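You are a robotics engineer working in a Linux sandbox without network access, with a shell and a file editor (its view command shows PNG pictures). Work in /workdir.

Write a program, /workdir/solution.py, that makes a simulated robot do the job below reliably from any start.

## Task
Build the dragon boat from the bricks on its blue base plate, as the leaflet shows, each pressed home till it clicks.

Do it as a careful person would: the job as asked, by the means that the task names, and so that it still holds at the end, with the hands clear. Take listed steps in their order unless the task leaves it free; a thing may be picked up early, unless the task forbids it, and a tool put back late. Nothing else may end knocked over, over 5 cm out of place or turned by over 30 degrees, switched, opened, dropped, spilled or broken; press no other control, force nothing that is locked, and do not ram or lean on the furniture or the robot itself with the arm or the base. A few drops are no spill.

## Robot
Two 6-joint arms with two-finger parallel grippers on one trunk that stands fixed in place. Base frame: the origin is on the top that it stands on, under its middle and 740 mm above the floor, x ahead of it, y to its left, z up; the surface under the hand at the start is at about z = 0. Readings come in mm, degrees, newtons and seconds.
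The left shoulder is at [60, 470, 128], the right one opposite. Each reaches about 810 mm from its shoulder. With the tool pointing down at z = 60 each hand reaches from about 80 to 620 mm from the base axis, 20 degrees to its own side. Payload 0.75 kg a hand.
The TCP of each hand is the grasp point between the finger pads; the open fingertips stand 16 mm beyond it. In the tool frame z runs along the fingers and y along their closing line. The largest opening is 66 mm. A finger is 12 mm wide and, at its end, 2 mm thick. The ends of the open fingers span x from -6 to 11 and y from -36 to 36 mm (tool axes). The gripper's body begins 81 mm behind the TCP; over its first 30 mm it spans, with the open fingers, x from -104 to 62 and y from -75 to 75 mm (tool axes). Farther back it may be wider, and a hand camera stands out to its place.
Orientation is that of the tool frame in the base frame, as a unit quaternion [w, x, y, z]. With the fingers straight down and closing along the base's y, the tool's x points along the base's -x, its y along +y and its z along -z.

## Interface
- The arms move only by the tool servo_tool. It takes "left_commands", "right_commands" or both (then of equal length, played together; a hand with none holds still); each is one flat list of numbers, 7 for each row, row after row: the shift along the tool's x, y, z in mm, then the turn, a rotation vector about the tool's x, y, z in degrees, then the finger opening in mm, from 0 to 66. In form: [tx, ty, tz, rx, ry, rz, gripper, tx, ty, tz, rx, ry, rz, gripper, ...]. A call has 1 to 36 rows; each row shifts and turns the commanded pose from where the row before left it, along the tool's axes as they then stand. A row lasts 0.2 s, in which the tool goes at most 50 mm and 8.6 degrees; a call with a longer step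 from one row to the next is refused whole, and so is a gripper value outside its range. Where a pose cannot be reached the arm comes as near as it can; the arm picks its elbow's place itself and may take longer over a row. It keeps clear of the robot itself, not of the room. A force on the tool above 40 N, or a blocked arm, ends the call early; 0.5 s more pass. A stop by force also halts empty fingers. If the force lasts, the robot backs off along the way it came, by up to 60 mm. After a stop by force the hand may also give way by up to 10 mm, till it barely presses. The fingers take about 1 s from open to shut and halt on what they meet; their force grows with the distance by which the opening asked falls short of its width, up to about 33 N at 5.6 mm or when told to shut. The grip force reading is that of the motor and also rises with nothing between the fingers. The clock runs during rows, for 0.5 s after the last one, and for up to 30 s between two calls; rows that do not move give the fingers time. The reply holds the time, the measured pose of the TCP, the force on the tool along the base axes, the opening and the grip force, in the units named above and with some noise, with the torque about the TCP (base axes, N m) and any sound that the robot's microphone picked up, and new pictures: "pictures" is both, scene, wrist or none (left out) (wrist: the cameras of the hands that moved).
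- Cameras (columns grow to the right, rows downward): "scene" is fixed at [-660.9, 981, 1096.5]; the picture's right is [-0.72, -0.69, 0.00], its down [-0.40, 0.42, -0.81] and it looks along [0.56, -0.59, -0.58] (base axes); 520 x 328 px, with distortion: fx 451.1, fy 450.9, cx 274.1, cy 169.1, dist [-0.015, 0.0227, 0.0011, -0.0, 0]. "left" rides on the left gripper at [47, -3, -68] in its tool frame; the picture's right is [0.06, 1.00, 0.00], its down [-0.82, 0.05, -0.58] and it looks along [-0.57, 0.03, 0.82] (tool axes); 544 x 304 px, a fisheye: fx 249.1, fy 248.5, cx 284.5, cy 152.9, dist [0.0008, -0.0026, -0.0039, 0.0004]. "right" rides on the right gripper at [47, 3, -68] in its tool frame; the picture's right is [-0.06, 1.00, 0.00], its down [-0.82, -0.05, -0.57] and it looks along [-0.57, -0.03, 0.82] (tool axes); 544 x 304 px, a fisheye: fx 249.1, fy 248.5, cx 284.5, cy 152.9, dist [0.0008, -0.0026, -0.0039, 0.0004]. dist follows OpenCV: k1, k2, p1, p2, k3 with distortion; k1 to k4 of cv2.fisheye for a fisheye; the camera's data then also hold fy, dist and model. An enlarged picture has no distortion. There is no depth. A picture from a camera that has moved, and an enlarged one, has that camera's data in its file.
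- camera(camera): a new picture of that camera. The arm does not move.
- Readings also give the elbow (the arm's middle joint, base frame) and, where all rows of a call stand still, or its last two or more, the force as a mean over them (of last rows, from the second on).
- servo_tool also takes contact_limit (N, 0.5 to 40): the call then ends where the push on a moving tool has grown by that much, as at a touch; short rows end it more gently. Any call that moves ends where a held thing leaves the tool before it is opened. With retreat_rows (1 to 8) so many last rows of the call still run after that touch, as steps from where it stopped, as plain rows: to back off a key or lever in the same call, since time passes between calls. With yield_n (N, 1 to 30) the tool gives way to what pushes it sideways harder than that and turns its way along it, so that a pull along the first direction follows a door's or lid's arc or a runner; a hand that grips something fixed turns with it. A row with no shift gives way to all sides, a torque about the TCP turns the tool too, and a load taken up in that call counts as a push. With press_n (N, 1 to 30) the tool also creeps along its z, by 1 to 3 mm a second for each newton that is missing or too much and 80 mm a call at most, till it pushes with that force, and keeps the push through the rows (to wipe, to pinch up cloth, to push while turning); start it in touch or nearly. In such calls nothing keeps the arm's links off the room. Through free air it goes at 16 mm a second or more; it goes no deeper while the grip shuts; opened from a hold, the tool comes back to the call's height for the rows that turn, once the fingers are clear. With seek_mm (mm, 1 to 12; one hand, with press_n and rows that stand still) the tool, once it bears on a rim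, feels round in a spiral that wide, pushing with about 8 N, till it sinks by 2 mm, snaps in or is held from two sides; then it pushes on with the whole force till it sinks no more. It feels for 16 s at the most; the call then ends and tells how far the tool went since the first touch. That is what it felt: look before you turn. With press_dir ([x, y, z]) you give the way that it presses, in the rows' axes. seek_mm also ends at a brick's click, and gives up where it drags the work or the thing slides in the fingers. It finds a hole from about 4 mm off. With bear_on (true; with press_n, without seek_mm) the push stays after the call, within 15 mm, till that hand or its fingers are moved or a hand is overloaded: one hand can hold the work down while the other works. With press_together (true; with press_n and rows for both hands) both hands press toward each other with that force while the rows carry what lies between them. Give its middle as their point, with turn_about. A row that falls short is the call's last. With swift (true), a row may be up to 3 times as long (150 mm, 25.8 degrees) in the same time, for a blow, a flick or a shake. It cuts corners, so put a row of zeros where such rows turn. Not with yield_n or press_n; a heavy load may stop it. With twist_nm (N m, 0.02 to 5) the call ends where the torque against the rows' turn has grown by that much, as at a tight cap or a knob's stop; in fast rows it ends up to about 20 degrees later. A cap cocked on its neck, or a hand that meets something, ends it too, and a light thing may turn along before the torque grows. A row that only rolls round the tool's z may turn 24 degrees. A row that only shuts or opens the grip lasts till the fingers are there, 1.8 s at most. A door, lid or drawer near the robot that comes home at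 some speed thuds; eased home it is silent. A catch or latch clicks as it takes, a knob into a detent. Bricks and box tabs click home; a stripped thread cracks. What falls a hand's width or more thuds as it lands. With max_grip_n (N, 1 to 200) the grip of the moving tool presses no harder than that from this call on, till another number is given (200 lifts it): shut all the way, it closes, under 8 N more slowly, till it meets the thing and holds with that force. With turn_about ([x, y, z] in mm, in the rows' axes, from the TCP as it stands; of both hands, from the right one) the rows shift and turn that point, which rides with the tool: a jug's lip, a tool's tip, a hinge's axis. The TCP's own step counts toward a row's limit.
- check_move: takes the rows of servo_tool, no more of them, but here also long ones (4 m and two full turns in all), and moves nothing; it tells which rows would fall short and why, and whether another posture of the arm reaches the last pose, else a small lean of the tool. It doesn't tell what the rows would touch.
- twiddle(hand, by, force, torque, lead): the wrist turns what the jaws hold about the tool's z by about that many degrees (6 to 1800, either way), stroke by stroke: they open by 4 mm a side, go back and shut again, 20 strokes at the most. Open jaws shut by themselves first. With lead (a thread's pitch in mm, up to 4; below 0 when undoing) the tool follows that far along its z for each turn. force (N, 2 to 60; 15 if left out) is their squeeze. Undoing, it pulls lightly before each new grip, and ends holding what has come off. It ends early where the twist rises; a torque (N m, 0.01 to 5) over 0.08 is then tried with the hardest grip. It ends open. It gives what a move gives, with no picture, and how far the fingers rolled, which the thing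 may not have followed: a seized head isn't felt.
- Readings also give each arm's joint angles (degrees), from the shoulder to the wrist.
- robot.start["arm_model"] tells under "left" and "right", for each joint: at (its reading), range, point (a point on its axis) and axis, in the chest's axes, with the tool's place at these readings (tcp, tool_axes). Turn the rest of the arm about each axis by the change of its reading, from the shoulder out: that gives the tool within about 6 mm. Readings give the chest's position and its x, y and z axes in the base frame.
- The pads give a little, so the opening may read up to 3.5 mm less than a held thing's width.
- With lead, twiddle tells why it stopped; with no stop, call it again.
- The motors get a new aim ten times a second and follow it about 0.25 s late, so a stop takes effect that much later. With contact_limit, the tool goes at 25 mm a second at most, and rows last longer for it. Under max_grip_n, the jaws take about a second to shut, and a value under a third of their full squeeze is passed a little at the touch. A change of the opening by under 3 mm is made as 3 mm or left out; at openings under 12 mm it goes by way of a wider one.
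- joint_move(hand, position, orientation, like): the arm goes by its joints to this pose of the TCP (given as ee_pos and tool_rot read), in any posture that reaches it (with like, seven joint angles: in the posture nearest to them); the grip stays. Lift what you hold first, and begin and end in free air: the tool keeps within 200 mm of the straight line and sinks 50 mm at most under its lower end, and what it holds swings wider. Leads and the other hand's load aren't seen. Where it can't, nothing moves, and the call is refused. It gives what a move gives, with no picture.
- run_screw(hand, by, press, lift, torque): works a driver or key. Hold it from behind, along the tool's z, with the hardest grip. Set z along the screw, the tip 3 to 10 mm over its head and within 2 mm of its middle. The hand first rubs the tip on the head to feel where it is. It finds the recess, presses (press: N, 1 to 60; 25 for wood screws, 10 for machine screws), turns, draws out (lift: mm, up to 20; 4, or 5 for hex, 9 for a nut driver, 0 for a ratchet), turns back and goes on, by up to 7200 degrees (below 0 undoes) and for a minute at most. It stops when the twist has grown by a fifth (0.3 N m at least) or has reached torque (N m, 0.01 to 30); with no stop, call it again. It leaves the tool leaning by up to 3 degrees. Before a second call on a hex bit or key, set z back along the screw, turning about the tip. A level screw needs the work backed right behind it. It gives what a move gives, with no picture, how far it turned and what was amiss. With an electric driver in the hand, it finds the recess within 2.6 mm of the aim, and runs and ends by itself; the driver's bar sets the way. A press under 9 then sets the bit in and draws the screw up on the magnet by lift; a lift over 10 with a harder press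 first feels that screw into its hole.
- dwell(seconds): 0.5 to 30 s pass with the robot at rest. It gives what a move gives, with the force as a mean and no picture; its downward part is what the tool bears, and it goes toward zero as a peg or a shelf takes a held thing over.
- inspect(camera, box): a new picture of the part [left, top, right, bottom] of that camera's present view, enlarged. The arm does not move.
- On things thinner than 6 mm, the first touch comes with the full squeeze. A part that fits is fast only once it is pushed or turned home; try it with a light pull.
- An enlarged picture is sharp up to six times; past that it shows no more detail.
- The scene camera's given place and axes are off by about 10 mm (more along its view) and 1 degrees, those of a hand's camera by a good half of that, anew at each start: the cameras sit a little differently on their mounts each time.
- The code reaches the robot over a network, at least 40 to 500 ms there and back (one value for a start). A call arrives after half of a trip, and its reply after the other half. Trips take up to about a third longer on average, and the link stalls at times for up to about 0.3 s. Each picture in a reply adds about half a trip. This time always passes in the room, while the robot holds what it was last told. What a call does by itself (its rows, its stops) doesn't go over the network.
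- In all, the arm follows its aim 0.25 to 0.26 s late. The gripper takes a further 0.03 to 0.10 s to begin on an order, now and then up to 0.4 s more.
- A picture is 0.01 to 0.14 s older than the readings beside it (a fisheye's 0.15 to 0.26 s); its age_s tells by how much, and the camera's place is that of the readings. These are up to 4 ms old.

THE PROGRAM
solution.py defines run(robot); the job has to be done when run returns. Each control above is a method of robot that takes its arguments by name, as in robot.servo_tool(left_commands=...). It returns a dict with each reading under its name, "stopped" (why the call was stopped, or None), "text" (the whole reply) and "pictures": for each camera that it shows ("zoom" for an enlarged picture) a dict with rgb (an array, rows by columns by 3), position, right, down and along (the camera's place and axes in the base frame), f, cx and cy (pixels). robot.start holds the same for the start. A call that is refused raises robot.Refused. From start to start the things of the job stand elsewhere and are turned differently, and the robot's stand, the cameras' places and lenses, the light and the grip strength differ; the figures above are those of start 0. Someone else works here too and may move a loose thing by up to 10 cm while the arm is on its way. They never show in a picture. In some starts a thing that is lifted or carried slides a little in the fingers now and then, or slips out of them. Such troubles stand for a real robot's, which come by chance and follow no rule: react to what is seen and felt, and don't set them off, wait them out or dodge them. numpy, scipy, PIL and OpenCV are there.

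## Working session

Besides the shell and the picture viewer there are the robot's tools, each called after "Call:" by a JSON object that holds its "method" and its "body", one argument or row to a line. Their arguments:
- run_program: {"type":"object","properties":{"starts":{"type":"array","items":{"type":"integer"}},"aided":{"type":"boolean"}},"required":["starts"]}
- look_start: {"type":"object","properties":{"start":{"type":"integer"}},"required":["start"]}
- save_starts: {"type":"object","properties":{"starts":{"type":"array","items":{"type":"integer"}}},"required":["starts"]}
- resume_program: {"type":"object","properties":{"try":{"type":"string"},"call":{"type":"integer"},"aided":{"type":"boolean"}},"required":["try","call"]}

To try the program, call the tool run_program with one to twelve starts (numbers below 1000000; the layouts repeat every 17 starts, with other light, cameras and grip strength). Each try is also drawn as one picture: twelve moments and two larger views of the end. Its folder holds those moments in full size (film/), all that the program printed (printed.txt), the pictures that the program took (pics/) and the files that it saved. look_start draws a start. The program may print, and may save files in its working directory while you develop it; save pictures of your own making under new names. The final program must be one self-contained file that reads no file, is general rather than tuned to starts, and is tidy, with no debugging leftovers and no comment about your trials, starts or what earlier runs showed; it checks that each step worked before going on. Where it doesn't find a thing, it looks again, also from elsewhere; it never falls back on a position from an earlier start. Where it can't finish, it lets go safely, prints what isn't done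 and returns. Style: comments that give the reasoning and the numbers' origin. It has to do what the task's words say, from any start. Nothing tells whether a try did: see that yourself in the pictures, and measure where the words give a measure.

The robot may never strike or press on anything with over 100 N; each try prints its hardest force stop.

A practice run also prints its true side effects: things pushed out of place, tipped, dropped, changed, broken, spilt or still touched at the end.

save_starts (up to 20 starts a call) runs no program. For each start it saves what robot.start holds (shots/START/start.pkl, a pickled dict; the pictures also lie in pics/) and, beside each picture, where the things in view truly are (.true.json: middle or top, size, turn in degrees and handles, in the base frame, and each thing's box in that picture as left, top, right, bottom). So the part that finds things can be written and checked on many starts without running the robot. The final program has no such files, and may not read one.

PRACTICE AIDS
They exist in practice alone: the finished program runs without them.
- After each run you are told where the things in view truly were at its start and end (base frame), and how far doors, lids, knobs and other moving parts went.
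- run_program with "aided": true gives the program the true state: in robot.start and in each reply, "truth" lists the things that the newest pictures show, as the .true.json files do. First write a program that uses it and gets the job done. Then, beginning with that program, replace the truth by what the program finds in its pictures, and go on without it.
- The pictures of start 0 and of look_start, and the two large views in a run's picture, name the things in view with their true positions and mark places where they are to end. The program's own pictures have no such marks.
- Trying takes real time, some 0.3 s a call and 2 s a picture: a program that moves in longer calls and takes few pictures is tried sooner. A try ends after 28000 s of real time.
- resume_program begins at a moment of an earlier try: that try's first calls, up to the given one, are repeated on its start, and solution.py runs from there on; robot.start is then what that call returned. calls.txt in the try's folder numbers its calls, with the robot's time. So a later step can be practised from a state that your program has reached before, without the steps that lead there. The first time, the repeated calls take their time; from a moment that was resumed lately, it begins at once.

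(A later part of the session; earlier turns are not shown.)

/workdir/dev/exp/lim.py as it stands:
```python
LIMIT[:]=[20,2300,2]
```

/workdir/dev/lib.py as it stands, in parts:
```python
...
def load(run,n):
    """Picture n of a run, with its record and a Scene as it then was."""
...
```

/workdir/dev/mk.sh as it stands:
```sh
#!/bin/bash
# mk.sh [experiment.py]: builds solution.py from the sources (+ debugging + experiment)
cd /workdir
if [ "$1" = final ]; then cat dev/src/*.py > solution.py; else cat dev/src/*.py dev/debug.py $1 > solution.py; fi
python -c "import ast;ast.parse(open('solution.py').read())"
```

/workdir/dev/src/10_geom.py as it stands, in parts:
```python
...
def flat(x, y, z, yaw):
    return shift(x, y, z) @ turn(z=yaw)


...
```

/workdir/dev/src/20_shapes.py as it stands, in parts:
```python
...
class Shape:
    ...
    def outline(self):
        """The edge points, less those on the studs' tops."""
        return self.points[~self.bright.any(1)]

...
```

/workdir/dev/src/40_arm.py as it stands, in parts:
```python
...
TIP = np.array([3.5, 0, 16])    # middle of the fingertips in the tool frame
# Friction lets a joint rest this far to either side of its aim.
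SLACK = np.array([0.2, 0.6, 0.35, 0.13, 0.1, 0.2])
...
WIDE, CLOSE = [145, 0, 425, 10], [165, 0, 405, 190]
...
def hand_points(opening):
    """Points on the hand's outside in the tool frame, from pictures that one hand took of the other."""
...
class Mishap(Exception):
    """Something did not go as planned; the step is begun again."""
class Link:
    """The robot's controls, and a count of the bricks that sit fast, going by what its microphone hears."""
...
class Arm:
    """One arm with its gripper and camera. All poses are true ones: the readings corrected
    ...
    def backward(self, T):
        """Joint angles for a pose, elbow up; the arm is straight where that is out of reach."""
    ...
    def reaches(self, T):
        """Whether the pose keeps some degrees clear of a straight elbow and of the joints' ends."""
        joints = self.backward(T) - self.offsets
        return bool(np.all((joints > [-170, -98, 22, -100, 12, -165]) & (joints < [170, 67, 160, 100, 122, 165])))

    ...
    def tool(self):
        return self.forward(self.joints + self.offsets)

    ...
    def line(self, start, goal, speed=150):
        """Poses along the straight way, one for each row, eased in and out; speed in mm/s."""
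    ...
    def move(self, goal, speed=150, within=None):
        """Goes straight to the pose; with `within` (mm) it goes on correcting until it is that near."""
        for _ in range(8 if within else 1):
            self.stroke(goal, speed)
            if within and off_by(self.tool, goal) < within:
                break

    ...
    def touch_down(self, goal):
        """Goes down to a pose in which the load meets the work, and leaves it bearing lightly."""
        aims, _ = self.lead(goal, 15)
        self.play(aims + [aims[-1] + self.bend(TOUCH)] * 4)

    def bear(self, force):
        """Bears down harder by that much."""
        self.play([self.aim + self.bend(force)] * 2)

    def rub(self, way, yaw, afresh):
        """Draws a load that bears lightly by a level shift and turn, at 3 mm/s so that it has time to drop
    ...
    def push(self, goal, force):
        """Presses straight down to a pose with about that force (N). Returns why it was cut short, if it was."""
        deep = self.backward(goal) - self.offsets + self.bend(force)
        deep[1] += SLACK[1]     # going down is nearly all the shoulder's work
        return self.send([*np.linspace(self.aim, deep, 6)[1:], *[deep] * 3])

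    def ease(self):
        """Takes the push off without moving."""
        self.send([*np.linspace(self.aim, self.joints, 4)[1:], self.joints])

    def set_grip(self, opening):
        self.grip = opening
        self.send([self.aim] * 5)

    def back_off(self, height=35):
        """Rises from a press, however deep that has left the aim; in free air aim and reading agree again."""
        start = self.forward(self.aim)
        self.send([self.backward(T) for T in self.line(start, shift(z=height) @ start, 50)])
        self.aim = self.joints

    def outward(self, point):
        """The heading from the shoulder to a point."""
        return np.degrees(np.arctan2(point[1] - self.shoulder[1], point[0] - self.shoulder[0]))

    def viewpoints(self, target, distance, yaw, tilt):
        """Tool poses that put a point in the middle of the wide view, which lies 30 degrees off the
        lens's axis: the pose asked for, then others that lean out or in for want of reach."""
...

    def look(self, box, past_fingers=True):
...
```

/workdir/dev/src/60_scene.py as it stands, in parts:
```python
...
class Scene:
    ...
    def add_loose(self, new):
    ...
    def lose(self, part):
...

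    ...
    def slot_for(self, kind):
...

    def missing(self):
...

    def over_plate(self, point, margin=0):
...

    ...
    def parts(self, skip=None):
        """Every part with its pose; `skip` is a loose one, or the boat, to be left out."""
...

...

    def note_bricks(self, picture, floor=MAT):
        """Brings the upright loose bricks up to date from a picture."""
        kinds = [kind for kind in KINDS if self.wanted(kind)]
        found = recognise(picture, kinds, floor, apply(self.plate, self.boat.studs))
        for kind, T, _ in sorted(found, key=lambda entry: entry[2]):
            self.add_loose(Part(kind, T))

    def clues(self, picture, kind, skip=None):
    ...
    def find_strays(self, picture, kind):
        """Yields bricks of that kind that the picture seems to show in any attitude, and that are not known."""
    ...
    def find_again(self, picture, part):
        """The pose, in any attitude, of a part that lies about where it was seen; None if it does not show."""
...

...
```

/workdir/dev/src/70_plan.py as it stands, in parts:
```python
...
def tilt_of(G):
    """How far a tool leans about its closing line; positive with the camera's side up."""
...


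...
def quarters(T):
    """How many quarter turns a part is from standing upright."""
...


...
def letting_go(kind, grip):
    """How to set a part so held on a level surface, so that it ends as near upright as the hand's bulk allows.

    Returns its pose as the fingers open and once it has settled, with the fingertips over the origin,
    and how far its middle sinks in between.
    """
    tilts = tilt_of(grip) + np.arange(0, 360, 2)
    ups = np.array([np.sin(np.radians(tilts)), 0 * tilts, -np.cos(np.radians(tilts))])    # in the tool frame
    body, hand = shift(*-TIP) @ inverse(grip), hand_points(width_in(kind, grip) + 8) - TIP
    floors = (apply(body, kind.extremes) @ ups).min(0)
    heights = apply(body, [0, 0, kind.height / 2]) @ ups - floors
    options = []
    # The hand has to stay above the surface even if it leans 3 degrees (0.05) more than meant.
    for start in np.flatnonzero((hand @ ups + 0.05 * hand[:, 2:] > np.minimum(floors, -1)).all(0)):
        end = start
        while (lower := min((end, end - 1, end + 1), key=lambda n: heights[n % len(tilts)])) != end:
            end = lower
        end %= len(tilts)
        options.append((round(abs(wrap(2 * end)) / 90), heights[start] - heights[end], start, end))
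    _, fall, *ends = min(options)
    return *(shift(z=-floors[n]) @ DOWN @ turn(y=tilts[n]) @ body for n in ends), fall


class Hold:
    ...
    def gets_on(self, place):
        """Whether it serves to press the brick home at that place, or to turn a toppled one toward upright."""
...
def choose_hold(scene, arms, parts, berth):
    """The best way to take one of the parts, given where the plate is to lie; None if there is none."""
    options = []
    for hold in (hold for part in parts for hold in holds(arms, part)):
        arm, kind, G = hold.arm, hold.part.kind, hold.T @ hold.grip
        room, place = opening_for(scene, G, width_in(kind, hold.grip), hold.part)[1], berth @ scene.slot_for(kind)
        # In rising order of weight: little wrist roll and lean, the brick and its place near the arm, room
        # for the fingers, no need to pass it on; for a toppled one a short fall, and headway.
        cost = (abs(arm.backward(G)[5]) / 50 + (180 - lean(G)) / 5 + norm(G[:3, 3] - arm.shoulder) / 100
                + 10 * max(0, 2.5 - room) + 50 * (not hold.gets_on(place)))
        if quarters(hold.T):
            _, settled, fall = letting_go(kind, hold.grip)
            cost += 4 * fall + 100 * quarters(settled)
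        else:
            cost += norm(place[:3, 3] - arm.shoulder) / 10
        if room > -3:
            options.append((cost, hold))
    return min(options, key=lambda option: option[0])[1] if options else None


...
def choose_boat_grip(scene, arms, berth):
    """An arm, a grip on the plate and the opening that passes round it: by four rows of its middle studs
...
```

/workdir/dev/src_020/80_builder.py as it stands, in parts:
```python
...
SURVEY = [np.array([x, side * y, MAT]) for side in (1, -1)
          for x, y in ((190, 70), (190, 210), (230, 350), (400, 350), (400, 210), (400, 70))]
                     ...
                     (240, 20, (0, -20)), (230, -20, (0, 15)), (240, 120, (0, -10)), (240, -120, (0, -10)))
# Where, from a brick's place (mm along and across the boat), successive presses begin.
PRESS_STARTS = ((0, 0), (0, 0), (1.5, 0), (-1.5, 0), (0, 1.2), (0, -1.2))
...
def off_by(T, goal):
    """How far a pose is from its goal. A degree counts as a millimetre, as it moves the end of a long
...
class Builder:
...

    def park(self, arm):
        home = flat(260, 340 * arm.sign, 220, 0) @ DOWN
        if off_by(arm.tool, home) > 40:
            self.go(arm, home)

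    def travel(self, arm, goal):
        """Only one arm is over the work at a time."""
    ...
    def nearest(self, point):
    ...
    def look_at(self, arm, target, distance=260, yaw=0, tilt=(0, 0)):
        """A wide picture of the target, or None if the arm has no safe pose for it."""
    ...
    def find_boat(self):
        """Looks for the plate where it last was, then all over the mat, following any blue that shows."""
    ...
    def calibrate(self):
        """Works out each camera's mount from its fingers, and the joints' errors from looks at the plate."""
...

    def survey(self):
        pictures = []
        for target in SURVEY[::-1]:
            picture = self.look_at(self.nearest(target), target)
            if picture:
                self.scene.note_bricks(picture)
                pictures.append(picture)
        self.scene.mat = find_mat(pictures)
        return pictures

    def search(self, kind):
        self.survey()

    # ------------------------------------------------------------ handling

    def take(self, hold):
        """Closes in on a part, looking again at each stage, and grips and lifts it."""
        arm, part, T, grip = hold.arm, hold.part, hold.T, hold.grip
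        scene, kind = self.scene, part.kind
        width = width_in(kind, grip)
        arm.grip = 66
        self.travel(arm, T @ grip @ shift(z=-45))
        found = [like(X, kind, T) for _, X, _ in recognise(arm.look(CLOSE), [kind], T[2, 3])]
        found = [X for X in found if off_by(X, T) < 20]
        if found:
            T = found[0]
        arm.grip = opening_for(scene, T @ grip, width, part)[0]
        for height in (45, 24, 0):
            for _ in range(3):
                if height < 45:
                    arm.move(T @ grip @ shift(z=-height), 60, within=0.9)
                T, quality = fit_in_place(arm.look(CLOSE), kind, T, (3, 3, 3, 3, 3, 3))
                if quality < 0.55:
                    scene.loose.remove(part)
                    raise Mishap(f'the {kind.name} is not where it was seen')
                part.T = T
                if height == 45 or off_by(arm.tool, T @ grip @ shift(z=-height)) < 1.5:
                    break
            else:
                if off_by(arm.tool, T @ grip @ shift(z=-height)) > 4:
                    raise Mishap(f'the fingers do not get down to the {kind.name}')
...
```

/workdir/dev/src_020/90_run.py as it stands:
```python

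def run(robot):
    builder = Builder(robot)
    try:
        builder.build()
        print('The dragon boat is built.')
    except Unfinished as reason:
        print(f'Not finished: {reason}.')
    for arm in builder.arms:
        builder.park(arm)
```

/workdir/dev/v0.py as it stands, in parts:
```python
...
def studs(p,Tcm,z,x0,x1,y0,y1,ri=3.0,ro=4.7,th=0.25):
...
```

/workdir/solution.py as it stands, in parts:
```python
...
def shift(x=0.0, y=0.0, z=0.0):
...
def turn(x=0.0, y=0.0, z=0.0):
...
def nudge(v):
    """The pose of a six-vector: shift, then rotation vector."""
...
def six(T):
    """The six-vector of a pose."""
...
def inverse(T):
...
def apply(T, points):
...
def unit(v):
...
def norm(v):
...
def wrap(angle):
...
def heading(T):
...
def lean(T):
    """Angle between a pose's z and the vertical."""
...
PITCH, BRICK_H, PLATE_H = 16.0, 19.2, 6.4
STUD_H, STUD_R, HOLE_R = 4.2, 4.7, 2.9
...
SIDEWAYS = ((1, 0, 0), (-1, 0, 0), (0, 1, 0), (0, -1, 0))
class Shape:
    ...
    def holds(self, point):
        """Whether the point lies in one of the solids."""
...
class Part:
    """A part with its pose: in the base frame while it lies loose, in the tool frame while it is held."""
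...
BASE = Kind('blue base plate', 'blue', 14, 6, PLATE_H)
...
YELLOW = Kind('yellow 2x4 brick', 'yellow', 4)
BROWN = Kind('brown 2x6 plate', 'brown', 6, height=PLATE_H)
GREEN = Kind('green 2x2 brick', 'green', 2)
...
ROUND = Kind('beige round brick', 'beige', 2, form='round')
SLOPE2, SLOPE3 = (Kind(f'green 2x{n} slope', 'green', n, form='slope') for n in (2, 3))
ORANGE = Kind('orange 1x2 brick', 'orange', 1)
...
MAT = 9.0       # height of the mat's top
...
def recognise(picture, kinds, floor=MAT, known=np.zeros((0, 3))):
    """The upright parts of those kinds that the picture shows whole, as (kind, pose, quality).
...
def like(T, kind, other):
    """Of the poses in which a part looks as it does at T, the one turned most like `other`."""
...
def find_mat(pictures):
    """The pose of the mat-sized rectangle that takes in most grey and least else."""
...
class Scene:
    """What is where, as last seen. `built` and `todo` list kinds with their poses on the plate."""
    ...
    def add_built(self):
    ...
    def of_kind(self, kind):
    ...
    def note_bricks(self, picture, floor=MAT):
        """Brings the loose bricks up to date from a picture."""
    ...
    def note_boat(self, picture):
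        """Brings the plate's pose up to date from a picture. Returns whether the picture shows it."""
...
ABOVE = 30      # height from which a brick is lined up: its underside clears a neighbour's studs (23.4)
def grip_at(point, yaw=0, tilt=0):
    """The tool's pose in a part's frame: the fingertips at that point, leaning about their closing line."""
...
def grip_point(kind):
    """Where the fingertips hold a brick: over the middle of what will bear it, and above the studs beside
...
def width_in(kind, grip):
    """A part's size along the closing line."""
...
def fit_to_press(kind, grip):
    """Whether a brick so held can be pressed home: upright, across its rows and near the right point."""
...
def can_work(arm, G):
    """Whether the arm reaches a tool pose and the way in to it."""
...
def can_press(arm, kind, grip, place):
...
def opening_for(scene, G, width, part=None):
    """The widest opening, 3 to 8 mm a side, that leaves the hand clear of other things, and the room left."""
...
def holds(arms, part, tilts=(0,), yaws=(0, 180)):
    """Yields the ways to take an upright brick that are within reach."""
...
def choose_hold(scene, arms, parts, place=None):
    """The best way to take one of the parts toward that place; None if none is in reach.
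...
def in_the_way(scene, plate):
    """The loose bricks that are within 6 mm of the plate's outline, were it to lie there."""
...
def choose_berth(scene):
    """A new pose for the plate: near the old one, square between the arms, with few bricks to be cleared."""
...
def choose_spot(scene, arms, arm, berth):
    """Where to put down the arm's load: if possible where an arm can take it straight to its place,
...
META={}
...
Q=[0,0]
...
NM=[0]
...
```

```bash
cd /workdir && python - <<'E'
def edit(p):
    global s,path
    path=p; s=open(p).read()
def rep(a,b):
    global s
    assert s.count(a)==1,(s.count(a),a); s=s.replace(a,b)
def between(a,b,new):
    global s
    i=s.index(a); j=s.index(b,i) if b else len(s); s=s[:i]+new+s[j:]
def save(): open(path,'w').write(s)
edit('dev/src/80_builder.py')
between("# Where, from a brick's place","    def park(self",'''# Resting on the studs, a brick is STUD_H above its place. Within about 0.5 mm of it, their rounded tops let it
# drop by 0.9 mm: below this height it has caught.
CAUGHT = 3.6
# Where it is slid to, in two rounds (mm along and across the boat): its place as seen, then all round that.
FEELING = (((0, 0), (-0.9, 0)), ((0, 0.8), (0.9, 0), (0, -0.8), (-0.9, 0)))


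class Unfinished(Exception):
    """The job cannot be carried on."""


def offset(T, slot):
    """How far a pose on the plate is from a slot: along the boat, across it and up."""
    return T[:3, 3] - slot[:3, 3]


class Builder:
    def __init__(self, robot):
        self.scene, self.link = Scene(), Link(robot)
        self.arms = [Arm(self.link, 'left'), Arm(self.link, 'right')]
        self.fast = 0       # the link's count of clicks when the last brick had been built in

    # ------------------------------------------------------------ getting about

    def go(self, arm, goal, with_boat=False):
        """Moves to a pose, as low as leaves 12 mm between the hand, its load and all that is known."""
        scene, points = self.scene, hand_points(max(arm.grip, arm.opening))
        if arm.load:
            points = np.vstack([points, apply(arm.load.T, arm.load.kind.outline[::3])])
        if with_boat:
            points = np.vstack([points, apply(inverse(arm.tool) @ scene.plate, BASE.outline[::3])])
        routes = []
        for height in np.arange(min(arm.tool[2, 3], goal[2, 3]), 330, 8):
            up, over = (shift(z=max(0, height - T[2, 3])) @ T for T in (arm.tool, goal))
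            room = scene.room([up] + arm.line(up, over, 80), points, scene.boat if with_boat else None).min()
            routes.append((min(room, 12), up, over))
            if room >= 12:
                break
        _, up, over = max(routes, key=lambda route: round(route[0]))
        for T in (up, over, goal):
            if off_by(arm.tool, T) > 3:
                arm.move(T, 60 if with_boat else 150)

''')
between("    def survey(self)",None,'''    def survey(self):
        pictures = []
        for target in SURVEY[::-1]:
            picture = self.look_at(self.nearest(target), target)
            if picture:
                self.scene.note_bricks(picture)
                pictures.append(picture)
        self.scene.mat = find_mat(pictures)
        for picture in pictures:
            self.note_strays(picture)

    def note_strays(self, picture):
        """Takes a second, slanting look at whatever in a picture may be a missing brick that does not stand
        upright. It looks at the studs or at the hollow underside, for from above the two are easily confused."""
        scene = self.scene
        for kind in scene.missing():
            for stray in scene.find_strays(picture, kind):
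                arm = self.nearest(stray.middle)
                yaw = (np.degrees(np.arctan2(stray.T[1, 2], stray.T[0, 2])) - arm.outward(stray.middle) + 90) % 180 - 90
                second = self.look_at(arm, stray.middle, 200, yaw, (0, -25))
                T = scene.find_again(second, stray) if second else None
                if T is not None:
                    scene.add_loose(Part(kind, T))
                if kind not in scene.missing():
                    break

    def search(self):
        """Looks for missing bricks: first round where one was lost, then everywhere."""
        scene, targets = self.scene, SURVEY
        if scene.lost is not None:
            lost, scene.lost = np.r_[scene.lost[:2], MAT], None
            targets = [lost] + sorted([lost + 70 * np.array(way) for way in SIDEWAYS] + SURVEY,
                                      key=lambda target: (self.nearest(target) is not self.nearest(lost),
                                                          norm(target - lost)))
        # Light glares on a brick from one side only, so a second round looks from another.
        for yaw, target in itertools.product((0, 50), targets):
            picture = self.look_at(self.nearest(target), target, 290 if scene.over_plate(target, 40) else 260, yaw)
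            if picture:
                scene.note_bricks(picture)
                if scene.over_plate(target, 60) and scene.note_boat(picture):
                    scene.note_bricks(picture, MAT + scene.todo[0][1][2, 3])
                self.note_strays(picture)
            if not scene.missing():
                return

    def watch_boat(self, arm):
        """A close picture that shows the boat where it was."""
        before, picture = self.scene.plate, arm.look(CLOSE)
        if not self.scene.note_boat(picture) or off_by(self.scene.plate, before) > 12:
            raise Mishap('the boat is not where it was seen')
        return picture

    def watch(self, arm):
        """The load's pose on the plate. One picture shows both, so the arm's errors drop out."""
        self.watch_boat(arm)
        if arm.load.doubts:
            raise Mishap(f'the {arm.load.kind.name} does not show in the fingers')
        return inverse(self.scene.plate) @ arm.held

    # ------------------------------------------------------------ handling

    def take(self, parts, berth):
        """Closes in on the handiest of the parts, looking again at each stage, and grips and lifts it."""
        scene = self.scene
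        neighbours = [other for other in scene.loose if any(norm(other.middle - part.middle) < 70 for part in parts)]
        hold = choose_hold(scene, self.arms, parts, berth) or choose_hold(scene, self.arms, neighbours, berth)
        if hold is None:
            scene.lose(parts[0])
            raise Mishap(f'the {parts[0].kind.name} cannot be reached where it was seen')
        arm, part, T, grip, kind = hold.arm, hold.part, hold.T, hold.grip, hold.part.kind
        width = width_in(kind, grip)
        arm.grip = 66
        self.travel(arm, T @ grip @ shift(z=-45))
        picture = arm.look(CLOSE)
        found = [X for _, X, _ in recognise(picture, [kind], T[2, 3]) if off_by(like(X, kind, T), T) < 20]
        found = found[0] if found else scene.find_again(picture, part)
        if found is not None:
            if off_by(like(found, kind, T), T) > 20:
                part.T = found
                raise Mishap(f'the {kind.name} lies otherwise than it was seen')
            T = like(found, kind, T)
        arm.grip = opening_for(scene, T @ grip, width, part)[0]
        for height in (45, 24, 0):
            # The fingers go down only when they pass the brick by half a millimetre on either side.
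            within = min(1.5, (arm.grip - width) / 2 - 0.5)
            for _ in range(4):
                if height < 45:
                    arm.move(T @ grip @ shift(z=-height), 60, within=0.7 * within)
                    picture = arm.look(CLOSE)
                T, quality = fit_in_place(picture, kind, T, (3,) * 6)
                if quality < 0.55:
                    scene.lose(part)
                    raise Mishap(f'the {kind.name} is not where it was seen')
                part.T, miss = T, off_by(arm.tool, T @ grip @ shift(z=-height))
                if height == 45 or miss < within:
                    break
            else:
                if miss > 4:
                    raise Mishap(f'the fingers do not get down to the {kind.name}')
        # Closing centres the part and squares it to the pads; the rest of its offset stays.
        rest = six(inverse(arm.tool) @ T @ grip) * [1, 0, 1, 0, 1, kind.form == 'round']
        opening = arm.grip
        arm.set_grip(0)
        if abs(arm.opening + PADS - width) > 3.5:
            arm.set_grip(opening)
            raise Mishap(f'the fingers did not close properly on the {kind.name}')
        scene.loose.remove(part)
        arm.load = Part(kind, nudge(rest) @ inverse(grip))
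        arm.move(shift(z=ABOVE) @ arm.tool, 80)
        arm.look(CLOSE)

    def let_go(self, arm, play, T):
        """Opens by that much more than the load is wide and draws clear. The load is expected to stay at T."""
        part, arm.load = Part(arm.load.kind, T), None
        self.scene.loose.append(part)
        arm.set_grip(min(arm.opening + PADS + play, 66))
        arm.move(arm.tool @ shift(z=-ABOVE), 60)
        return part

    def put_down(self, arm, berth):
        scene, kind = self.scene, arm.load.kind
        spot = choose_spot(scene, self.arms, arm, berth)
        if spot is None:
            raise Unfinished(f'there is no room to put down the {kind.name}')
        release, settled = spot
        self.travel(arm, shift(z=ABOVE) @ release @ inverse(arm.load.T))
        scene.note_bricks(arm.look(CLOSE))
        if scene.room([settled], kind.outline)[0] < 2:
            raise Mishap(f'something lies where the {kind.name} was to be put down')
        arm.move(shift(z=-1.5) @ release @ inverse(arm.load.T), 50)
        self.let_go(arm, 8, settled)
        scene.note_bricks(arm.look(CLOSE))

    def carry_boat(self, berth):
        """Lifts the plate, with whatever is built on it, and lays it at the berth."""
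        scene = self.scene
        choice = choose_boat_grip(scene, self.arms, berth)
        if choice is None:
            raise Unfinished('the base plate lies where it can neither be built on nor be moved')
        arm, grip, opening = choice
        arm.grip = opening
        self.travel(arm, scene.plate @ grip @ shift(z=-45))
        self.watch_boat(arm)
        for height in (10, 10, 0, 0):
            arm.move(scene.plate @ grip @ shift(z=-height), 60, within=0.8)
            self.watch_boat(arm)
        arm.set_grip(0)
        try:
            if arm.opening < opening - 15:
                raise Mishap('the fingers did not close properly on the boat')
            held = inverse(arm.tool) @ scene.plate
            arm.move(shift(z=12) @ arm.tool, 40)
            scene.plate = arm.tool @ held
            self.go(arm, shift(z=12) @ berth @ inverse(held), with_boat=True)
            arm.move(berth @ inverse(held), 40)
            scene.plate = berth
        finally:
            arm.set_grip(opening + 1)
        arm.move(shift(z=45) @ arm.tool, 60)
        self.find_boat()
        if not scene.built:
            scene.plate = like(scene.plate, BASE, turn(z=-90))

    # ------------------------------------------------------------ pressing home

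    def line_up(self, arm, place):
        """Brings the load to a pose on the plate by eye."""
        for _ in range(4):
            arm.move(self.scene.plate @ place @ inverse(arm.load.T), 60, within=1.3)
            miss = off_by(self.watch(arm), place)
            if not fit_to_press(arm.load.kind, inverse(arm.load.T)):
                raise Mishap(f'the {arm.load.kind.name} has slid in the fingers')
            if miss < 1.8:
                return
        if miss > 5:
            raise Mishap(f'the {arm.load.kind.name} does not line up with its place')

    def slide(self, arm, slot, spot, low):
        """Slides the load on the studs to a spot near its place, going by the joints' readings.
        Returns whether it dropped below the height `low` on the way."""
        plate = self.scene.plate
        for number in range(6):
            T = inverse(plate) @ arm.held
            off = offset(T, slot)
            way = spot - off[:2]
            if off[2] < low and norm(off[:2]) < 1.3:
                return True
            if norm(way) < 0.3 or number == 5:
                return False
            # Friction holds it back by about a millimetre, and going a little too far does no harm.
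            way += (0.5 if number else 1.0) * unit(way)
            arm.rub(plate[:2, :2] @ way, wrap(heading(slot) - heading(T)), afresh=number == 0)

    def find_studs(self, arm, slot):
        """Slides the load over the studs till it drops onto them. Returns whether it seems to have."""
        for number in range(len(FEELING) + 1):
            off = offset(self.watch(arm), slot)
            if off[2] < CAUGHT and norm(off[:2]) < 0.8:
                return True
            if number == len(FEELING) or norm(off[:2]) > 5:
                return False
            if number or off[2] > STUD_H:
                # Perhaps it hardly touches. Half of a newton takes it half a millimetre lower.
                arm.bear(1.5 + max(0, off[2] - STUD_H))
                off = offset(inverse(self.scene.plate) @ arm.held, slot)
            if any(self.slide(arm, slot, spot, min(off[2] - 0.4, CAUGHT)) for spot in FEELING[number]):
                return True

    def drive_home(self, arm, slot):
        """Pushes ever harder till the load clicks. Returns False if it still stands on top of the studs."""
        def height():
            return offset(inverse(self.scene.plate) @ arm.held, slot)[2]

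        def has_sunk():
            # Studs that have not caught give by 0.4 mm at most. No mishap is raised here: lifting a brick
            # that is half way home would lift the boat.
            self.scene.note_boat(arm.look(CLOSE))
            return height() < max(start - 0.55, 2.0)

        start, fast, force = height(), self.link.fast, 14
        while not arm.push(self.scene.plate @ slot @ inverse(arm.load.T), force) and self.link.fast <= fast:
            more = min(6, 38 - arm.force, 44 - force)     # a reading of 40 N would stop the arm
            if more < 1.5 or force > 25 and not has_sunk():
                break
            force += more
        return self.link.fast > fast or has_sunk()

    def press_home(self, arm):
        scene = self.scene
        kind, slot = scene.todo[0]
        # The brick lands a little toward the head, so that its drop can be felt against the height it
        # had there. That also keeps it from rubbing down a neighbour and shoving the light plate about.
        beside = scene.bricks.holds([apply(slot, kind.corners)[:, 0].min() - 2, 0, slot[2, 3] + kind.height / 2])
        start = shift(x=2.0 if beside else 1.5) @ slot
        self.travel(arm, shift(z=ABOVE) @ scene.plate @ start @ inverse(arm.load.T))
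        self.watch(arm)
        if beside:
            self.line_up(arm, shift(z=ABOVE - 3) @ start)
        for _ in range(4):
            self.line_up(arm, shift(z=STUD_H + 3) @ start)
            arm.touch_down(scene.plate @ shift(z=STUD_H) @ start @ inverse(arm.load.T))
            home = self.find_studs(arm, slot) and self.drive_home(arm, slot)
            arm.ease()
            if home:
                # Beside an oar the fingers stand between studs, and would jam on them if opened wider.
                return self.confirm(self.let_go(arm, 1.8 if kind is BROWN else 12, scene.plate @ slot))
        raise Mishap(f'the {kind.name} does not find its studs')

    def hover(self, spot, height, opening=None):
        """Brings the handiest pair of fingertips over a pose on the plate. Returns the arm and its grip there."""
        plate = self.scene.plate
        arm, grip = min(((arm, spot @ grip_at((0, 0, 0), yaw)) for arm in self.arms for yaw in (0, 180)),
                        key=lambda way: (not can_work(way[0], plate @ way[1]), off_by(way[0].tool, plate @ way[1])))
        arm.grip = opening or arm.grip
        self.travel(arm, plate @ grip @ shift(z=-height))
        return arm, grip

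    def tamp(self, kind, slot):
        """Presses a brick with a fingertip on each of a column's two studs, at both ends of what bears it."""
        columns = [x for x in kind.studs[:, 0] if self.scene.boat.holds(apply(slot, [x, 0, -2]))]
        for x in {min(columns), max(columns)}:
            arm, grip = self.hover(slot @ shift(x, 0, kind.height + STUD_H), 20, opening=PITCH - 3)
            for height in (20, 7):
                arm.move(self.scene.plate @ grip @ shift(z=-height), 60, within=1.0)
                self.watch_boat(arm)
            fast = self.link.fast
            for force in (10, 18, 26):
                if arm.push(self.scene.plate @ grip, force) or self.link.fast > fast:
                    break
            arm.ease()
            arm.move(shift(z=20) @ arm.tool, 60)

    def confirm(self, part):
        """Checks that a brick that lies at its place is level with it and has clicked; if not, presses it again."""
        scene = self.scene
        kind, slot = scene.todo[0]
        for tamped in range(3):
            arm, _ = self.hover(slot @ shift(*grip_point(kind)), ABOVE)
            arm.grip = max(arm.grip, 2 * PITCH)
            seen = like(inverse(scene.plate) @ part.T, kind, slot)
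            picture = self.watch_boat(arm)
            T, quality = max((fit_in_place(picture, kind, scene.plate @ X, (3,) * 6) for X in (slot, seen)),
                             key=lambda entry: entry[1])
            if quality < 0.45:
                scene.lose(part)
                raise Mishap(f'the {kind.name} does not show at its place')
            part.T, off = T, offset(inverse(scene.plate) @ T, slot)
            if off[2] < 1.2 and norm(off[:2]) < 1.5 and (self.link.fast > self.fast or tamped == 2):
                self.fast = self.link.fast
                return scene.add_built(part)
            if off[2] > 2.5 and (tamped or norm(off[:2]) > 1):
                return self.take([part], scene.plate)
            if tamped < 2:
                self.tamp(kind, slot)
        raise Mishap(f'the {kind.name} does not go home')

    # ------------------------------------------------------------ the job

    def step(self):
        """Does the one thing that is due next, going by what is held and where things were last seen."""
        scene = self.scene
        kind, slot = scene.todo[0]
        berth = choose_berth(scene, self.arms)
        holder = next((arm for arm in self.arms if arm.load), None)
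        placed = [part for part in scene.of_kind(kind)
                  if off_by(like(part.T, kind, scene.plate @ slot), scene.plate @ slot) < 8]
        # Bricks that have fallen on the plate, or that lie where it has to go, are cleared first.
        clutter = ([part for part in scene.loose if scene.over_plate(part.middle)]
                   or berth is not scene.plate and in_the_way(scene, berth))
        if holder:
            if (berth is scene.plate and not clutter and holder.load.kind is kind and holder.load.doubts < 3
                    and can_press(holder, kind, inverse(holder.load.T), berth @ slot)):
                self.press_home(holder)
            else:
                self.put_down(holder, berth)
        elif scene.lost is not None or not scene.of_kind(kind):
            self.search()
            if not scene.of_kind(kind):
                raise Unfinished(f'no {kind.name} is to be found')
        elif placed:
            self.confirm(placed[0])
        elif clutter or berth is scene.plate:
            self.take(clutter or scene.of_kind(kind), berth)
        else:
            self.carry_boat(berth)

    def finish(self):
        """Presses the top of each tower if a joint has been heard to pop, and takes a last look at the boat."""
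        scene = self.scene
        tops = [(kind, slot) for kind, slot in scene.built if not any(map(scene.bricks.holds, apply(slot, kind.studs)))]
        for kind, slot in tops:
            if self.link.fast < len(scene.built):
                self.tamp(kind, slot)
        picture = self.find_boat()
        for kind, slot in tops:
            T, quality = fit_in_place(picture, kind, scene.plate @ slot, (1,) * 6)
            if quality < 0.45 or off_by(T, scene.plate @ slot) > 3:
                raise Unfinished(f'the {kind.name} no longer shows at its place')
        if self.link.fast < len(scene.built):
            raise Unfinished('all bricks are in their places, but not all were heard to click')

    def recover(self):
        """Draws clear after a mishap, and finds out what is still held and where the boat is."""
        for arm in self.arms:
            if arm.tool[2, 3] < 200:
                arm.back_off()
            if arm.load and arm.opening < 10:       # no brick is under 15 mm wide
                self.scene.lost, arm.load = arm.held[:3, 3], None
                arm.set_grip(66)
        self.find_boat()

    def build(self):
        scene, troubled, tries = self.scene, False, 0
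        while True:
            # Righting a toppled brick, or clearing a berth for the plate, takes a dozen steps.
            done, tries = len(scene.built), tries + 1
            if tries > 24:
                raise Unfinished('too many tries have come to nothing')
            try:
                if troubled:
                    self.recover()
                troubled = False
                if scene.mat is None:
                    self.calibrate()
                    self.survey()
                elif scene.todo:
                    self.step()
                else:
                    return self.finish()
            except Mishap as mishap:
                print(f'Trying again: {mishap}.')
                troubled = True
            tries *= len(scene.built) == done

    def withdraw(self):
        """Puts down what is held, and takes the hands clear."""
        for arm in self.arms:
            try:
                if arm.load:
                    self.put_down(arm, self.scene.plate)
                self.park(arm)
            except (Mishap, Unfinished) as reason:
                print(f'The {arm.side} hand stays where it is: {reason}.')
''')
save()
edit('dev/src/40_arm.py')
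rep("# Friction lets a joint","PADS = 1.5      # the pads give, so that the opening reads this much less than a held brick's width\n# Friction lets a joint")
save()
open('dev/src/90_run.py','w').write('''

def run(robot):
    builder = Builder(robot)
    try:
        builder.build()
        print('The dragon boat is built.')
    except Unfinished as reason:
        print(f'Not finished: {reason}.')
        if builder.scene.todo:
            print('Still to be put on:', ', '.join(kind.name for kind, _ in builder.scene.todo) + '.')
    builder.withdraw()
''')
E
cat > dev/debug.py <<'E'


# ---- development only
import pickle, time, os
np.set_printoptions(precision=1, suppress=True, linewidth=250)
LOG=open('log.txt','w'); B=[None]; CALLS=[0]; LAST=[{'clock':0}]; META={}; Q=[0,0]; NM=[0]
LIMIT=[20,2500,5]
def log(*a): print('%4d'%CALLS[0],*a,file=LOG,flush=True)
def hook(cls,name,before=None,after=None):
    f=getattr(cls,name) if cls else globals()[name]
    def g(*a,**k):
        if before: before(*a,**k)
        try: r=f(*a,**k)
        except (Mishap,Unfinished) as e:
            if not hasattr(e,'logged'): e.logged=1; log('  !!',name,e)
            raise
        if after: after(r,*a,**k)
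        return r
    setattr(cls,name,g) if cls else globals().__setitem__(name,g)
def extra(r): return [l[:170] for l in r['text'].split('\n') if l.startswith('heard')]+([r['stopped'][:150]] if r.get('stopped') else [])
def called(r,link,control,**k):
    if 'clock' in r: LAST[0]=r
    x=extra(r)
    if x: log('   send',control,'t%.0f'%LAST[0]['clock'],x)
hook(Link,'call',before=lambda *a,**k:CALLS.__setitem__(0,CALLS[0]+1),after=called)
hook(Builder,'__init__',after=lambda r,s,robot:B.__setitem__(0,s))
def keep(p,arm,box,**k):
    sc=B[0].scene; p.n=CALLS[0]
    cv2.imwrite('p%04d.jpg'%p.n,p.rgb[...,::-1],[1,96])
    META[p.n]=dict(f=p.f,c=p.centre,eye=p.eye,tool=arm.tool,mount=arm.mount,opening=arm.opening,side=arm.side,plate=sc.plate,built=len(sc.built),load=arm.load and (arm.load.kind.name,arm.load.T),loose=[(q.kind.name,q.T) for q in sc.loose],mat=sc.mat,offsets=arm.offsets)
hook(Arm,'look',after=keep)
_fit=fit
def fit(*a,**k):
    r=_fit(*a,**k); Q[0]=max(Q[0],r[1]); return r
hook(Arm,'track_load',before=lambda a,p:Q.__setitem__(0,0),after=lambda r,a,p:setattr(a,'q',Q[0]))
_fip=fit_in_place
def fit_in_place(p,shape,T,spread,**o):
    r=_fip(p,shape,T,spread,**o); Q[1]=r[1]; return r
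def inhand(arm):
    g=inverse(arm.load.T); return np.r_[apply(g,TIP)-grip_point(arm.load.kind),np.degrees(g[:2,2])]
def rel(arm):
    sc=B[0].scene; slot=sc.todo[0][1]; T=inverse(sc.plate)@arm.held; return np.r_[offset(T,slot),six(T@inverse(slot))[3:]]
def F(a): return LAST[0].get(a.side+'_wrist_force')
hook(Builder,'watch',after=lambda r,s,arm:log('    rel',rel(arm),'hand',inhand(arm),'q %.2f %.2f'%(arm.q,Q[1]),'plate',six(s.scene.plate)[[0,1,2,5]]))
hook(Scene,'add_built',before=lambda s,p:log('  BUILT',len(s.built)+1,six(inverse(s.plate@s.todo[0][1])@like(p.T,p.kind,s.plate@s.todo[0][1])),'fast',B[0].link.fast,'t%.0f'%LAST[0]['clock'],'%.2f'%Q[1]))
def chosen(h,*a):
    if h: log('take',h.arm.side,h.part.kind.name,h.T[:3,3],'up',h.T[2,:3],'yaw %.0f'%heading(h.T),'tilt %.0f'%tilt_of(h.T@h.grip),'rel %.0f'%tilt_of(h.grip))
hook(None,'choose_hold',after=chosen)
def took(r,s,*a):
    for arm in s.arms:
        if arm.load: log('    held',inhand(arm),'q %.2f'%arm.q,'g',arm.opening)
hook(Builder,'take',after=took)
hook(Builder,'press_home',before=lambda s,a:log('press',a.side,a.load.kind.name))
hook(Builder,'put_down',before=lambda s,a,b:log('put_down',a.side,a.load.kind.name))
hook(None,'choose_spot',after=lambda r,*a:r and log('   spot',r[0][:3,3],'lean %.0f -> %.0f'%(lean(r[0]),lean(r[1]))))
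hook(Builder,'carry_boat',before=lambda s,b:log('carry_plate',six(s.scene.plate),six(b)),after=lambda r,s,b:log('  plate',six(s.scene.plate)))
hook(Builder,'calibrate',after=lambda r,s:log('calibrated',six(s.scene.plate),[a.offsets for a in s.arms]))
hook(Builder,'survey',after=lambda r,s:log('survey',len(s.scene.loose),'missing',[k.name for k in s.scene.missing()]))
hook(Builder,'search',before=lambda s:log('search',[k.name for k in s.scene.missing()],s.scene.lost),after=lambda r,s:log('  searched',[k.name for k in s.scene.missing()]))
hook(Scene,'find_again',after=lambda r,s,p,part:log('  again',part.kind.name,part.middle,part.T[2,:3],'->',r is not None and (Part(part.kind,r).middle,r[2,:3])))
hook(Builder,'find_boat',after=lambda r,s:log('find_boat',six(s.scene.plate)))
hook(Builder,'tamp',before=lambda s,k,slot:log('tamp',k.name))
hook(Builder,'recover',before=lambda s:NM.__setitem__(0,NM[0]+1))
def brake(s):
    if os.path.exists('/workdir/STOP') or NM[0]>LIMIT[2] or len(s.scene.built)>=LIMIT[0] or LAST[0]['clock']>LIMIT[1]: raise Unfinished('stopped for development')
hook(Builder,'step',before=brake)
def relq(a): return rel(a)[[0,1,2,5]] if a.load else ''
hook(Arm,'rub',after=lambda r,a,w,y,afresh:log('   rub','*' if afresh else ' ',(inverse(B[0].scene.plate)[:2,:2]@w),'->',relq(a),'lead',(a.aim-a.joints)[3:]))
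hook(Arm,'touch_down',after=lambda r,a,g:log('   touch','F',F(a)))
hook(Arm,'bear',after=lambda r,a,f:log('   bear %.1f'%f,relq(a)))
hook(Arm,'push',after=lambda r,a,g,f:log('   push %.0f'%f,'F',F(a),relq(a),'fast',a.link.fast,'t%.0f'%LAST[0]['clock']))
_run=run
def run(robot):
    t=time.process_time()
    try: _run(robot)
    finally: pickle.dump(META,open('meta.pkl','wb')); log('cpu %.0f'%(time.process_time()-t),'t%.0f'%LAST[0]['clock'])
E
cat > dev/sum.py <<'E'
import sys,re,glob
for d in sorted(glob.glob('runs/%s*'%sys.argv[1])):
    out=[];print(d[5:],end=': ')
    for l in open(d+'/log.txt'):
        w=l.split()
        if len(w)<2: continue
        if w[1]=='press': out.append(' %s%s:'%(w[0],w[2][0].upper()))
        if w[1]=='touch': out.append('t')
        if w[1]=='bear': out.append('b')
        if w[1]=='rub': out.append('R' if w[2]=='*' else 'r')
        if w[1]=='push': out.append('p')
        if w[1]=='BUILT': out.append('#%s'%w[2]+('' if w[-3]==w[2] else '(fast%s)'%w[-3]))
        if w[1]=='!!': out.append(' [%s !%s]'%(w[0],' '.join(w[3:])[-34:]))
        if w[1] in('put_down','carry_plate','search','tamp','again'): out.append(' <%s %s>'%(w[0],w[1]))
        if w[1]=='send' and "['heard: click']" not in l: out.append(' {%s %s}'%(w[0],l[l.index('[')+1:].strip()[:60]))
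        if w[1]=='cpu': out.append(' cpu'+w[2]+' '+w[3])
    print(''.join(out))
E
echo "LIMIT[:]=[21,2600,5]" > dev/exp/lim.py; dev/mk.sh dev/exp/lim.py && python -m pyflakes solution.py 2>&1 | head
```

```text
python3.13: No module named pyflakes
```

```bash
cd /workdir && python - <<'E'
def edit(p):
    global s,path
    path=p; s=open(p).read()
def rep(a,b):
    global s
    assert s.count(a)==1,(s.count(a),a); s=s.replace(a,b)
def save(): open(path,'w').write(s)
edit('dev/src/80_builder.py')
rep("def hover(self, spot, height, opening=None):","def hover(self, spot, height, opening):")
rep("        arm.grip = opening or arm.grip\n","        arm.grip = opening\n")
rep('''ABOVE)
            arm.grip = max(arm.grip, 2 * PITCH)
''','''ABOVE, opening=44)
''')
rep('''                scene.note_bricks(picture)
                if scene.over_plate(target, 60) and scene.note_boat(picture):
                    scene.note_bricks(picture, MAT + scene.todo[0][1][2, 3])
''','''                if scene.over_plate(target, 60) and scene.note_boat(picture):
                    scene.note_bricks(picture, scene.todo[0][1][2, 3])
                scene.note_bricks(picture)
''')
rep("            # The fingers go down only when they pass the brick by half a millimetre on either side.\n","            # The tighter the opening, the truer the aim has to be.\n")
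save()
edit('dev/src/60_scene.py')
rep('''    def note_bricks(self, picture, floor=MAT):
        """Brings the upright loose bricks up to date from a picture."""''','''    def note_bricks(self, picture, level=0):
        """Brings the upright loose bricks up to date from a picture: those on the mat, or at that level on the boat."""''')
rep('''kinds, floor, apply(self.plate, self.boat.studs))
        for kind, T, _ in sorted(found, key=lambda entry: entry[2]):
            self.add_loose(Part(kind, T))
''','''kinds, MAT + level, apply(self.plate, self.boat.studs))
        for kind, T, _ in sorted(found, key=lambda entry: entry[2]):
            if not level or self.over_plate(T[:3, 3]):
                self.add_loose(Part(kind, T))
''')
save()
E
cat > tmp/pl.py <<'E'
import sys; sys.path.insert(0,'/workdir/tmp')
from m import *
class R: start=pickle.load(open('/workdir/shots/7/start.pkl','rb')); Refused=Exception
b=Builder(R); sc=b.scene
d,pics=load('/workdir/runs/017_start7/log.pkl'); sc.plate=d
for p in pics: sc.note_bricks(p)
sc.mat=find_mat(pics)
t=time.time()
for i,p in enumerate(pics):
    for s in sc.find_strays(p,ORANGE): print(i,s.middle,s.T[2,:3],s.T[:3,2]); st=s
print('t',time.time()-t)
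arm=b.nearest(st.middle); yaw=(np.degrees(np.arctan2(st.T[1,2],st.T[0,2]))-arm.outward(st.middle)+90)%180-90
for y in (yaw,yaw+180):
    print(y,[(int(arm.reaches(T)),round(T[2,3]),round(sc.room([T],hand_points(66))[0])) for T in arm.viewpoints(st.middle,200,y,(0,-25))])
sc.add_loose(st)
def cycle(st):
  for k in range(5):
    t=time.time(); h=choose_hold(sc,b.arms,[st],sc.plate); G=h.T@h.grip; place=sc.plate@sc.slot_for(st.kind)
    print(' hold',st.kind.name,h.arm.side,'lean %.0f tilt %.0f'%(lean(h.T),tilt_of(G)),'on',h.gets_on(place),'room %.1f'%opening_for(sc,G,width_in(st.kind,h.grip),st)[1],h.arm.backward(G).round(),'%.1fs'%(time.time()-t))
    if quarters(h.T)==0 and h.gets_on(place): sc.loose.remove(st); return
    sc.loose.remove(st); a=h.arm; a.load=Part(st.kind,inverse(h.grip)); a.joints=a.backward(G)
    t=time.time(); r=choose_spot(sc,b.arms,a,sc.plate); a.load=None
    if r is None: print('  NO SPOT'); return
    print('  spot',r[0][:3,3].round(),'lean %.0f->%.0f tilt %.0f'%(lean(r[0]),lean(r[1]),tilt_of(r[0]@h.grip)),a.backward(r[0]@h.grip).round(),'%.1fs'%(time.time()-t))
    st=Part(st.kind,r[1]); sc.loose.append(st)
cycle(st)
sc.loose=sc.loose[::2]
for kind,att in ((YELLOW,turn(x=90)),(YELLOW,turn(x=180)),(BROWN,turn(x=180)),(ROUND,turn(x=90)@turn(z=20)),(SLOPE3,turn(x=90)),(SLOPE2,turn(y=150)),(GREEN,turn(y=90))):
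    sc.loose=[q for q in sc.loose if norm(q.middle-[300,150,20])>70]
    T=flat(300,150,MAT-apply(att,kind.extremes)[:,2].min(),40)@att; st=Part(kind,T); sc.loose.append(st); cycle(st); print()
E
python tmp/pl.py
```

```text
6 [ 143.12 -286.03    9.32] [-1.    0.01  0.01] [-0.99  0.11  0.01]
t 13.467954397201538
-71.74293462910941 [(1, 140, 117), (1, 136, 128), (1, 140, 104), (1, 128, 138), (1, 136, 90), (0, 117, 147), (0, 102, 155)]
108.25706537089059 [(1, 140, 100), (1, 140, 110), (1, 136, 90), (1, 136, 119), (1, 128, 77), (0, 128, 128), (1, 117, 137)]
 hold orange 1x2 brick right lean 89 tilt 30 on True room 11.7 [ 98.  -8. 151. -38.  52. -49.] 0.2s
  spot [ 193. -158.    9.] lean 2->0 tilt -57 [  45.   35.   98.   37.   94. -148.] 4.7s
 hold orange 1x2 brick right lean 0 tilt -0 on True room 2.7 [ 66.   9. 119.  -0.  52.  66.] 0.2s
 hold yellow 2x4 brick left lean 90 tilt 30 on True room 12.2 [-52.  40.  71.  -1.  99.  -2.] 0.1s
  spot [314.   1.  10.] lean 2->0 tilt -58 [-43.  55.  57. -54.  92. 118.] 3.6s
 hold yellow 2x4 brick right lean 0 tilt -0 on True room 12.0 [ 62.  43.  62.   0.  75. -58.] 0.0s

 hold yellow 2x4 brick left lean 180 tilt -0 on True room 12.0 [-53.  18. 104.   0.  58.  -3.] 0.2s
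  spot [296.   1.  33.] lean 126->126 tilt -54 [ -81.   37.   88.   63.   64. -116.] 2.7s
 hold yellow 2x4 brick left lean 126 tilt 20 on True room 14.2 [-56.  51.  47. -16.  94. -55.] 0.2s
  spot [320.  -5.  20.] lean 44->0 tilt -62 [-43.  58.  52. -58.  95. 116.] 3.4s
 hold yellow 2x4 brick right lean 0 tilt -0 on True room 12.0 [ 61.  41.  66.   0.  73. -59.] 0.0s

 hold brown 2x6 plate left lean 180 tilt 38 on True room 4.7 [-72.  27. 100.  37.  73.  51.] 0.2s
  spot [326.  24.  52.] lean 64->0 tilt -78 [-36.  41.  94. -85.  77. 134.] 2.7s
 hold brown 2x6 plate right lean 0 tilt -0 on True room 8.7 [62. 49. 51. -0. 80.  2.] 0.0s

 hold beige round brick left lean 90 tilt 30 on True room 18.5 [-52.  40.  71.  -1.  99.  -2.] 0.1s
  spot [304.  22.  10.] lean 2->0 tilt -58 [-42.  51.  66. -54.  90. 122.] 3.2s
 hold beige round brick right lean 0 tilt -0 on True room 6.7 [63. 46. 55. -0. 78. 13.] 0.3s

 hold green 2x3 slope left lean 90 tilt 30 on True room 13.4 [-52.  40.  71.  -1.  99.  -2.] 0.0s
  spot [256. 152.  10.] lean 2->0 tilt -58 [-40.  43.  82. -34. 103. 147.] 2.6s
 hold green 2x3 slope left lean 0 tilt -0 on True room 12.0 [-58.  13. 113.  -0.  54.  32.] 0.1s

 hold green 2x2 slope left lean 150 tilt 30 on True room 13.0 [-37.  22. 104. -33.  65. -60.] 0.2s
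  spot [311.   5.  22.] lean 58->0 tilt -62 [-43.  54.  59. -58.  93. 119.] 2.9s
 hold green 2x2 slope right lean 0 tilt -0 on True room 12.0 [62. 42. 64. -0. 75. 32.] 0.1s

 hold green 2x2 brick left lean 90 tilt 38 on True room 17.9 [-33.  25. 103. -39.  70. -54.] 0.3s
  spot [304.   1.   9.] lean 0->0 tilt -52 [-45.  51.  62. -50.  87. 117.] 3.0s
 hold green 2x2 brick right lean 0 tilt 0 on True room 12.0 [62. 42. 64. -0. 75. 32.] 0.3s
```

```bash
cd /workdir && python - <<'E'
def edit(p):
    global s,path
    path=p; s=open(p).read()
def rep(a,b):
    global s
    assert s.count(a)==1,(s.count(a),a); s=s.replace(a,b)
def save(): open(path,'w').write(s)
edit('dev/src/70_plan.py')
rep('''        while (lower := min((end, end - 1, end + 1), key=lambda n: heights[n % len(tilts)])) != end:
''','''        # It rolls downhill, and on over any ridge within 12 degrees, such as its studs' rims.
        while (lower := min((end, *range(end - 6, end + 7)), key=lambda n: heights[n % len(tilts)])) != end:
''')
rep('''            _, settled, fall = letting_go(kind, hold.grip)
            cost += 4 * fall + 100 * quarters(settled)
''','''            release, settled, fall = letting_go(kind, hold.grip)
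            cost += (180 - lean(release @ hold.grip)) / 3 + 6 * fall + 100 * quarters(settled)
''')
save()
E
python tmp/pl.py | cut -c1-110 | sed -n '5,16p'
cat > dev/exp/lim.py <<'E'
LIMIT[:]=[21,2600,6]
_step=Builder.step
def step(s):
    top=[p for p in s.scene.loose if quarters(p.T)]
    if top and not s.scene.built and not any(a.load for a in s.arms) and s.scene.lost is None and NM[0]<3: s.take(top,s.scene.plate); s.put_down(next(a for a in s.arms if a.load),s.scene.plate)
    else: _step(s)
Builder.step=step
E
dev/mk.sh dev/exp/lim.py
```

```text
 hold orange 1x2 brick right lean 89 tilt 38 on True room 11.2 [104.  -3. 150. -43.  57. -37.] 0.1s
  spot [ 193. -158.    9.] lean 0->0 tilt -51 [  46.   31.  100.   34.   90. -147.] 4.9s
 hold orange 1x2 brick right lean 0 tilt 0 on True room 2.7 [ 66.   9. 119.   0.  52.  66.] 0.2s
 hold yellow 2x4 brick left lean 90 tilt 30 on True room 12.2 [-52.  40.  71.  -1.  99.  -2.] 0.1s
  spot [314.   1.  10.] lean 2->0 tilt -58 [-43.  55.  57. -54.  92. 118.] 3.5s
 hold yellow 2x4 brick right lean 0 tilt -0 on True room 12.0 [ 62.  43.  62.   0.  75. -58.] 0.0s

 hold yellow 2x4 brick left lean 180 tilt -50 on True room 15.4 [-31.  29. 102. -48.  77. 133.] 0.2s
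  spot [284.  11.  41.] lean 90->90 tilt 40 [-79.  31.  88.  46.  61.  78.] 1.3s
 hold yellow 2x4 brick left lean 90 tilt 20 on True room 27.6 [-56.  46.  53. -16.  92. -55.] 0.2s
  spot [315.  -7.  15.] lean 10->0 tilt -60 [-43.  39.  89. -72.  63. 121.] 3.3s
 hold yellow 2x4 brick right lean 0 tilt 0 on True room 12.0 [61. 41. 65.  0. 74.  1.] 0.0s
```

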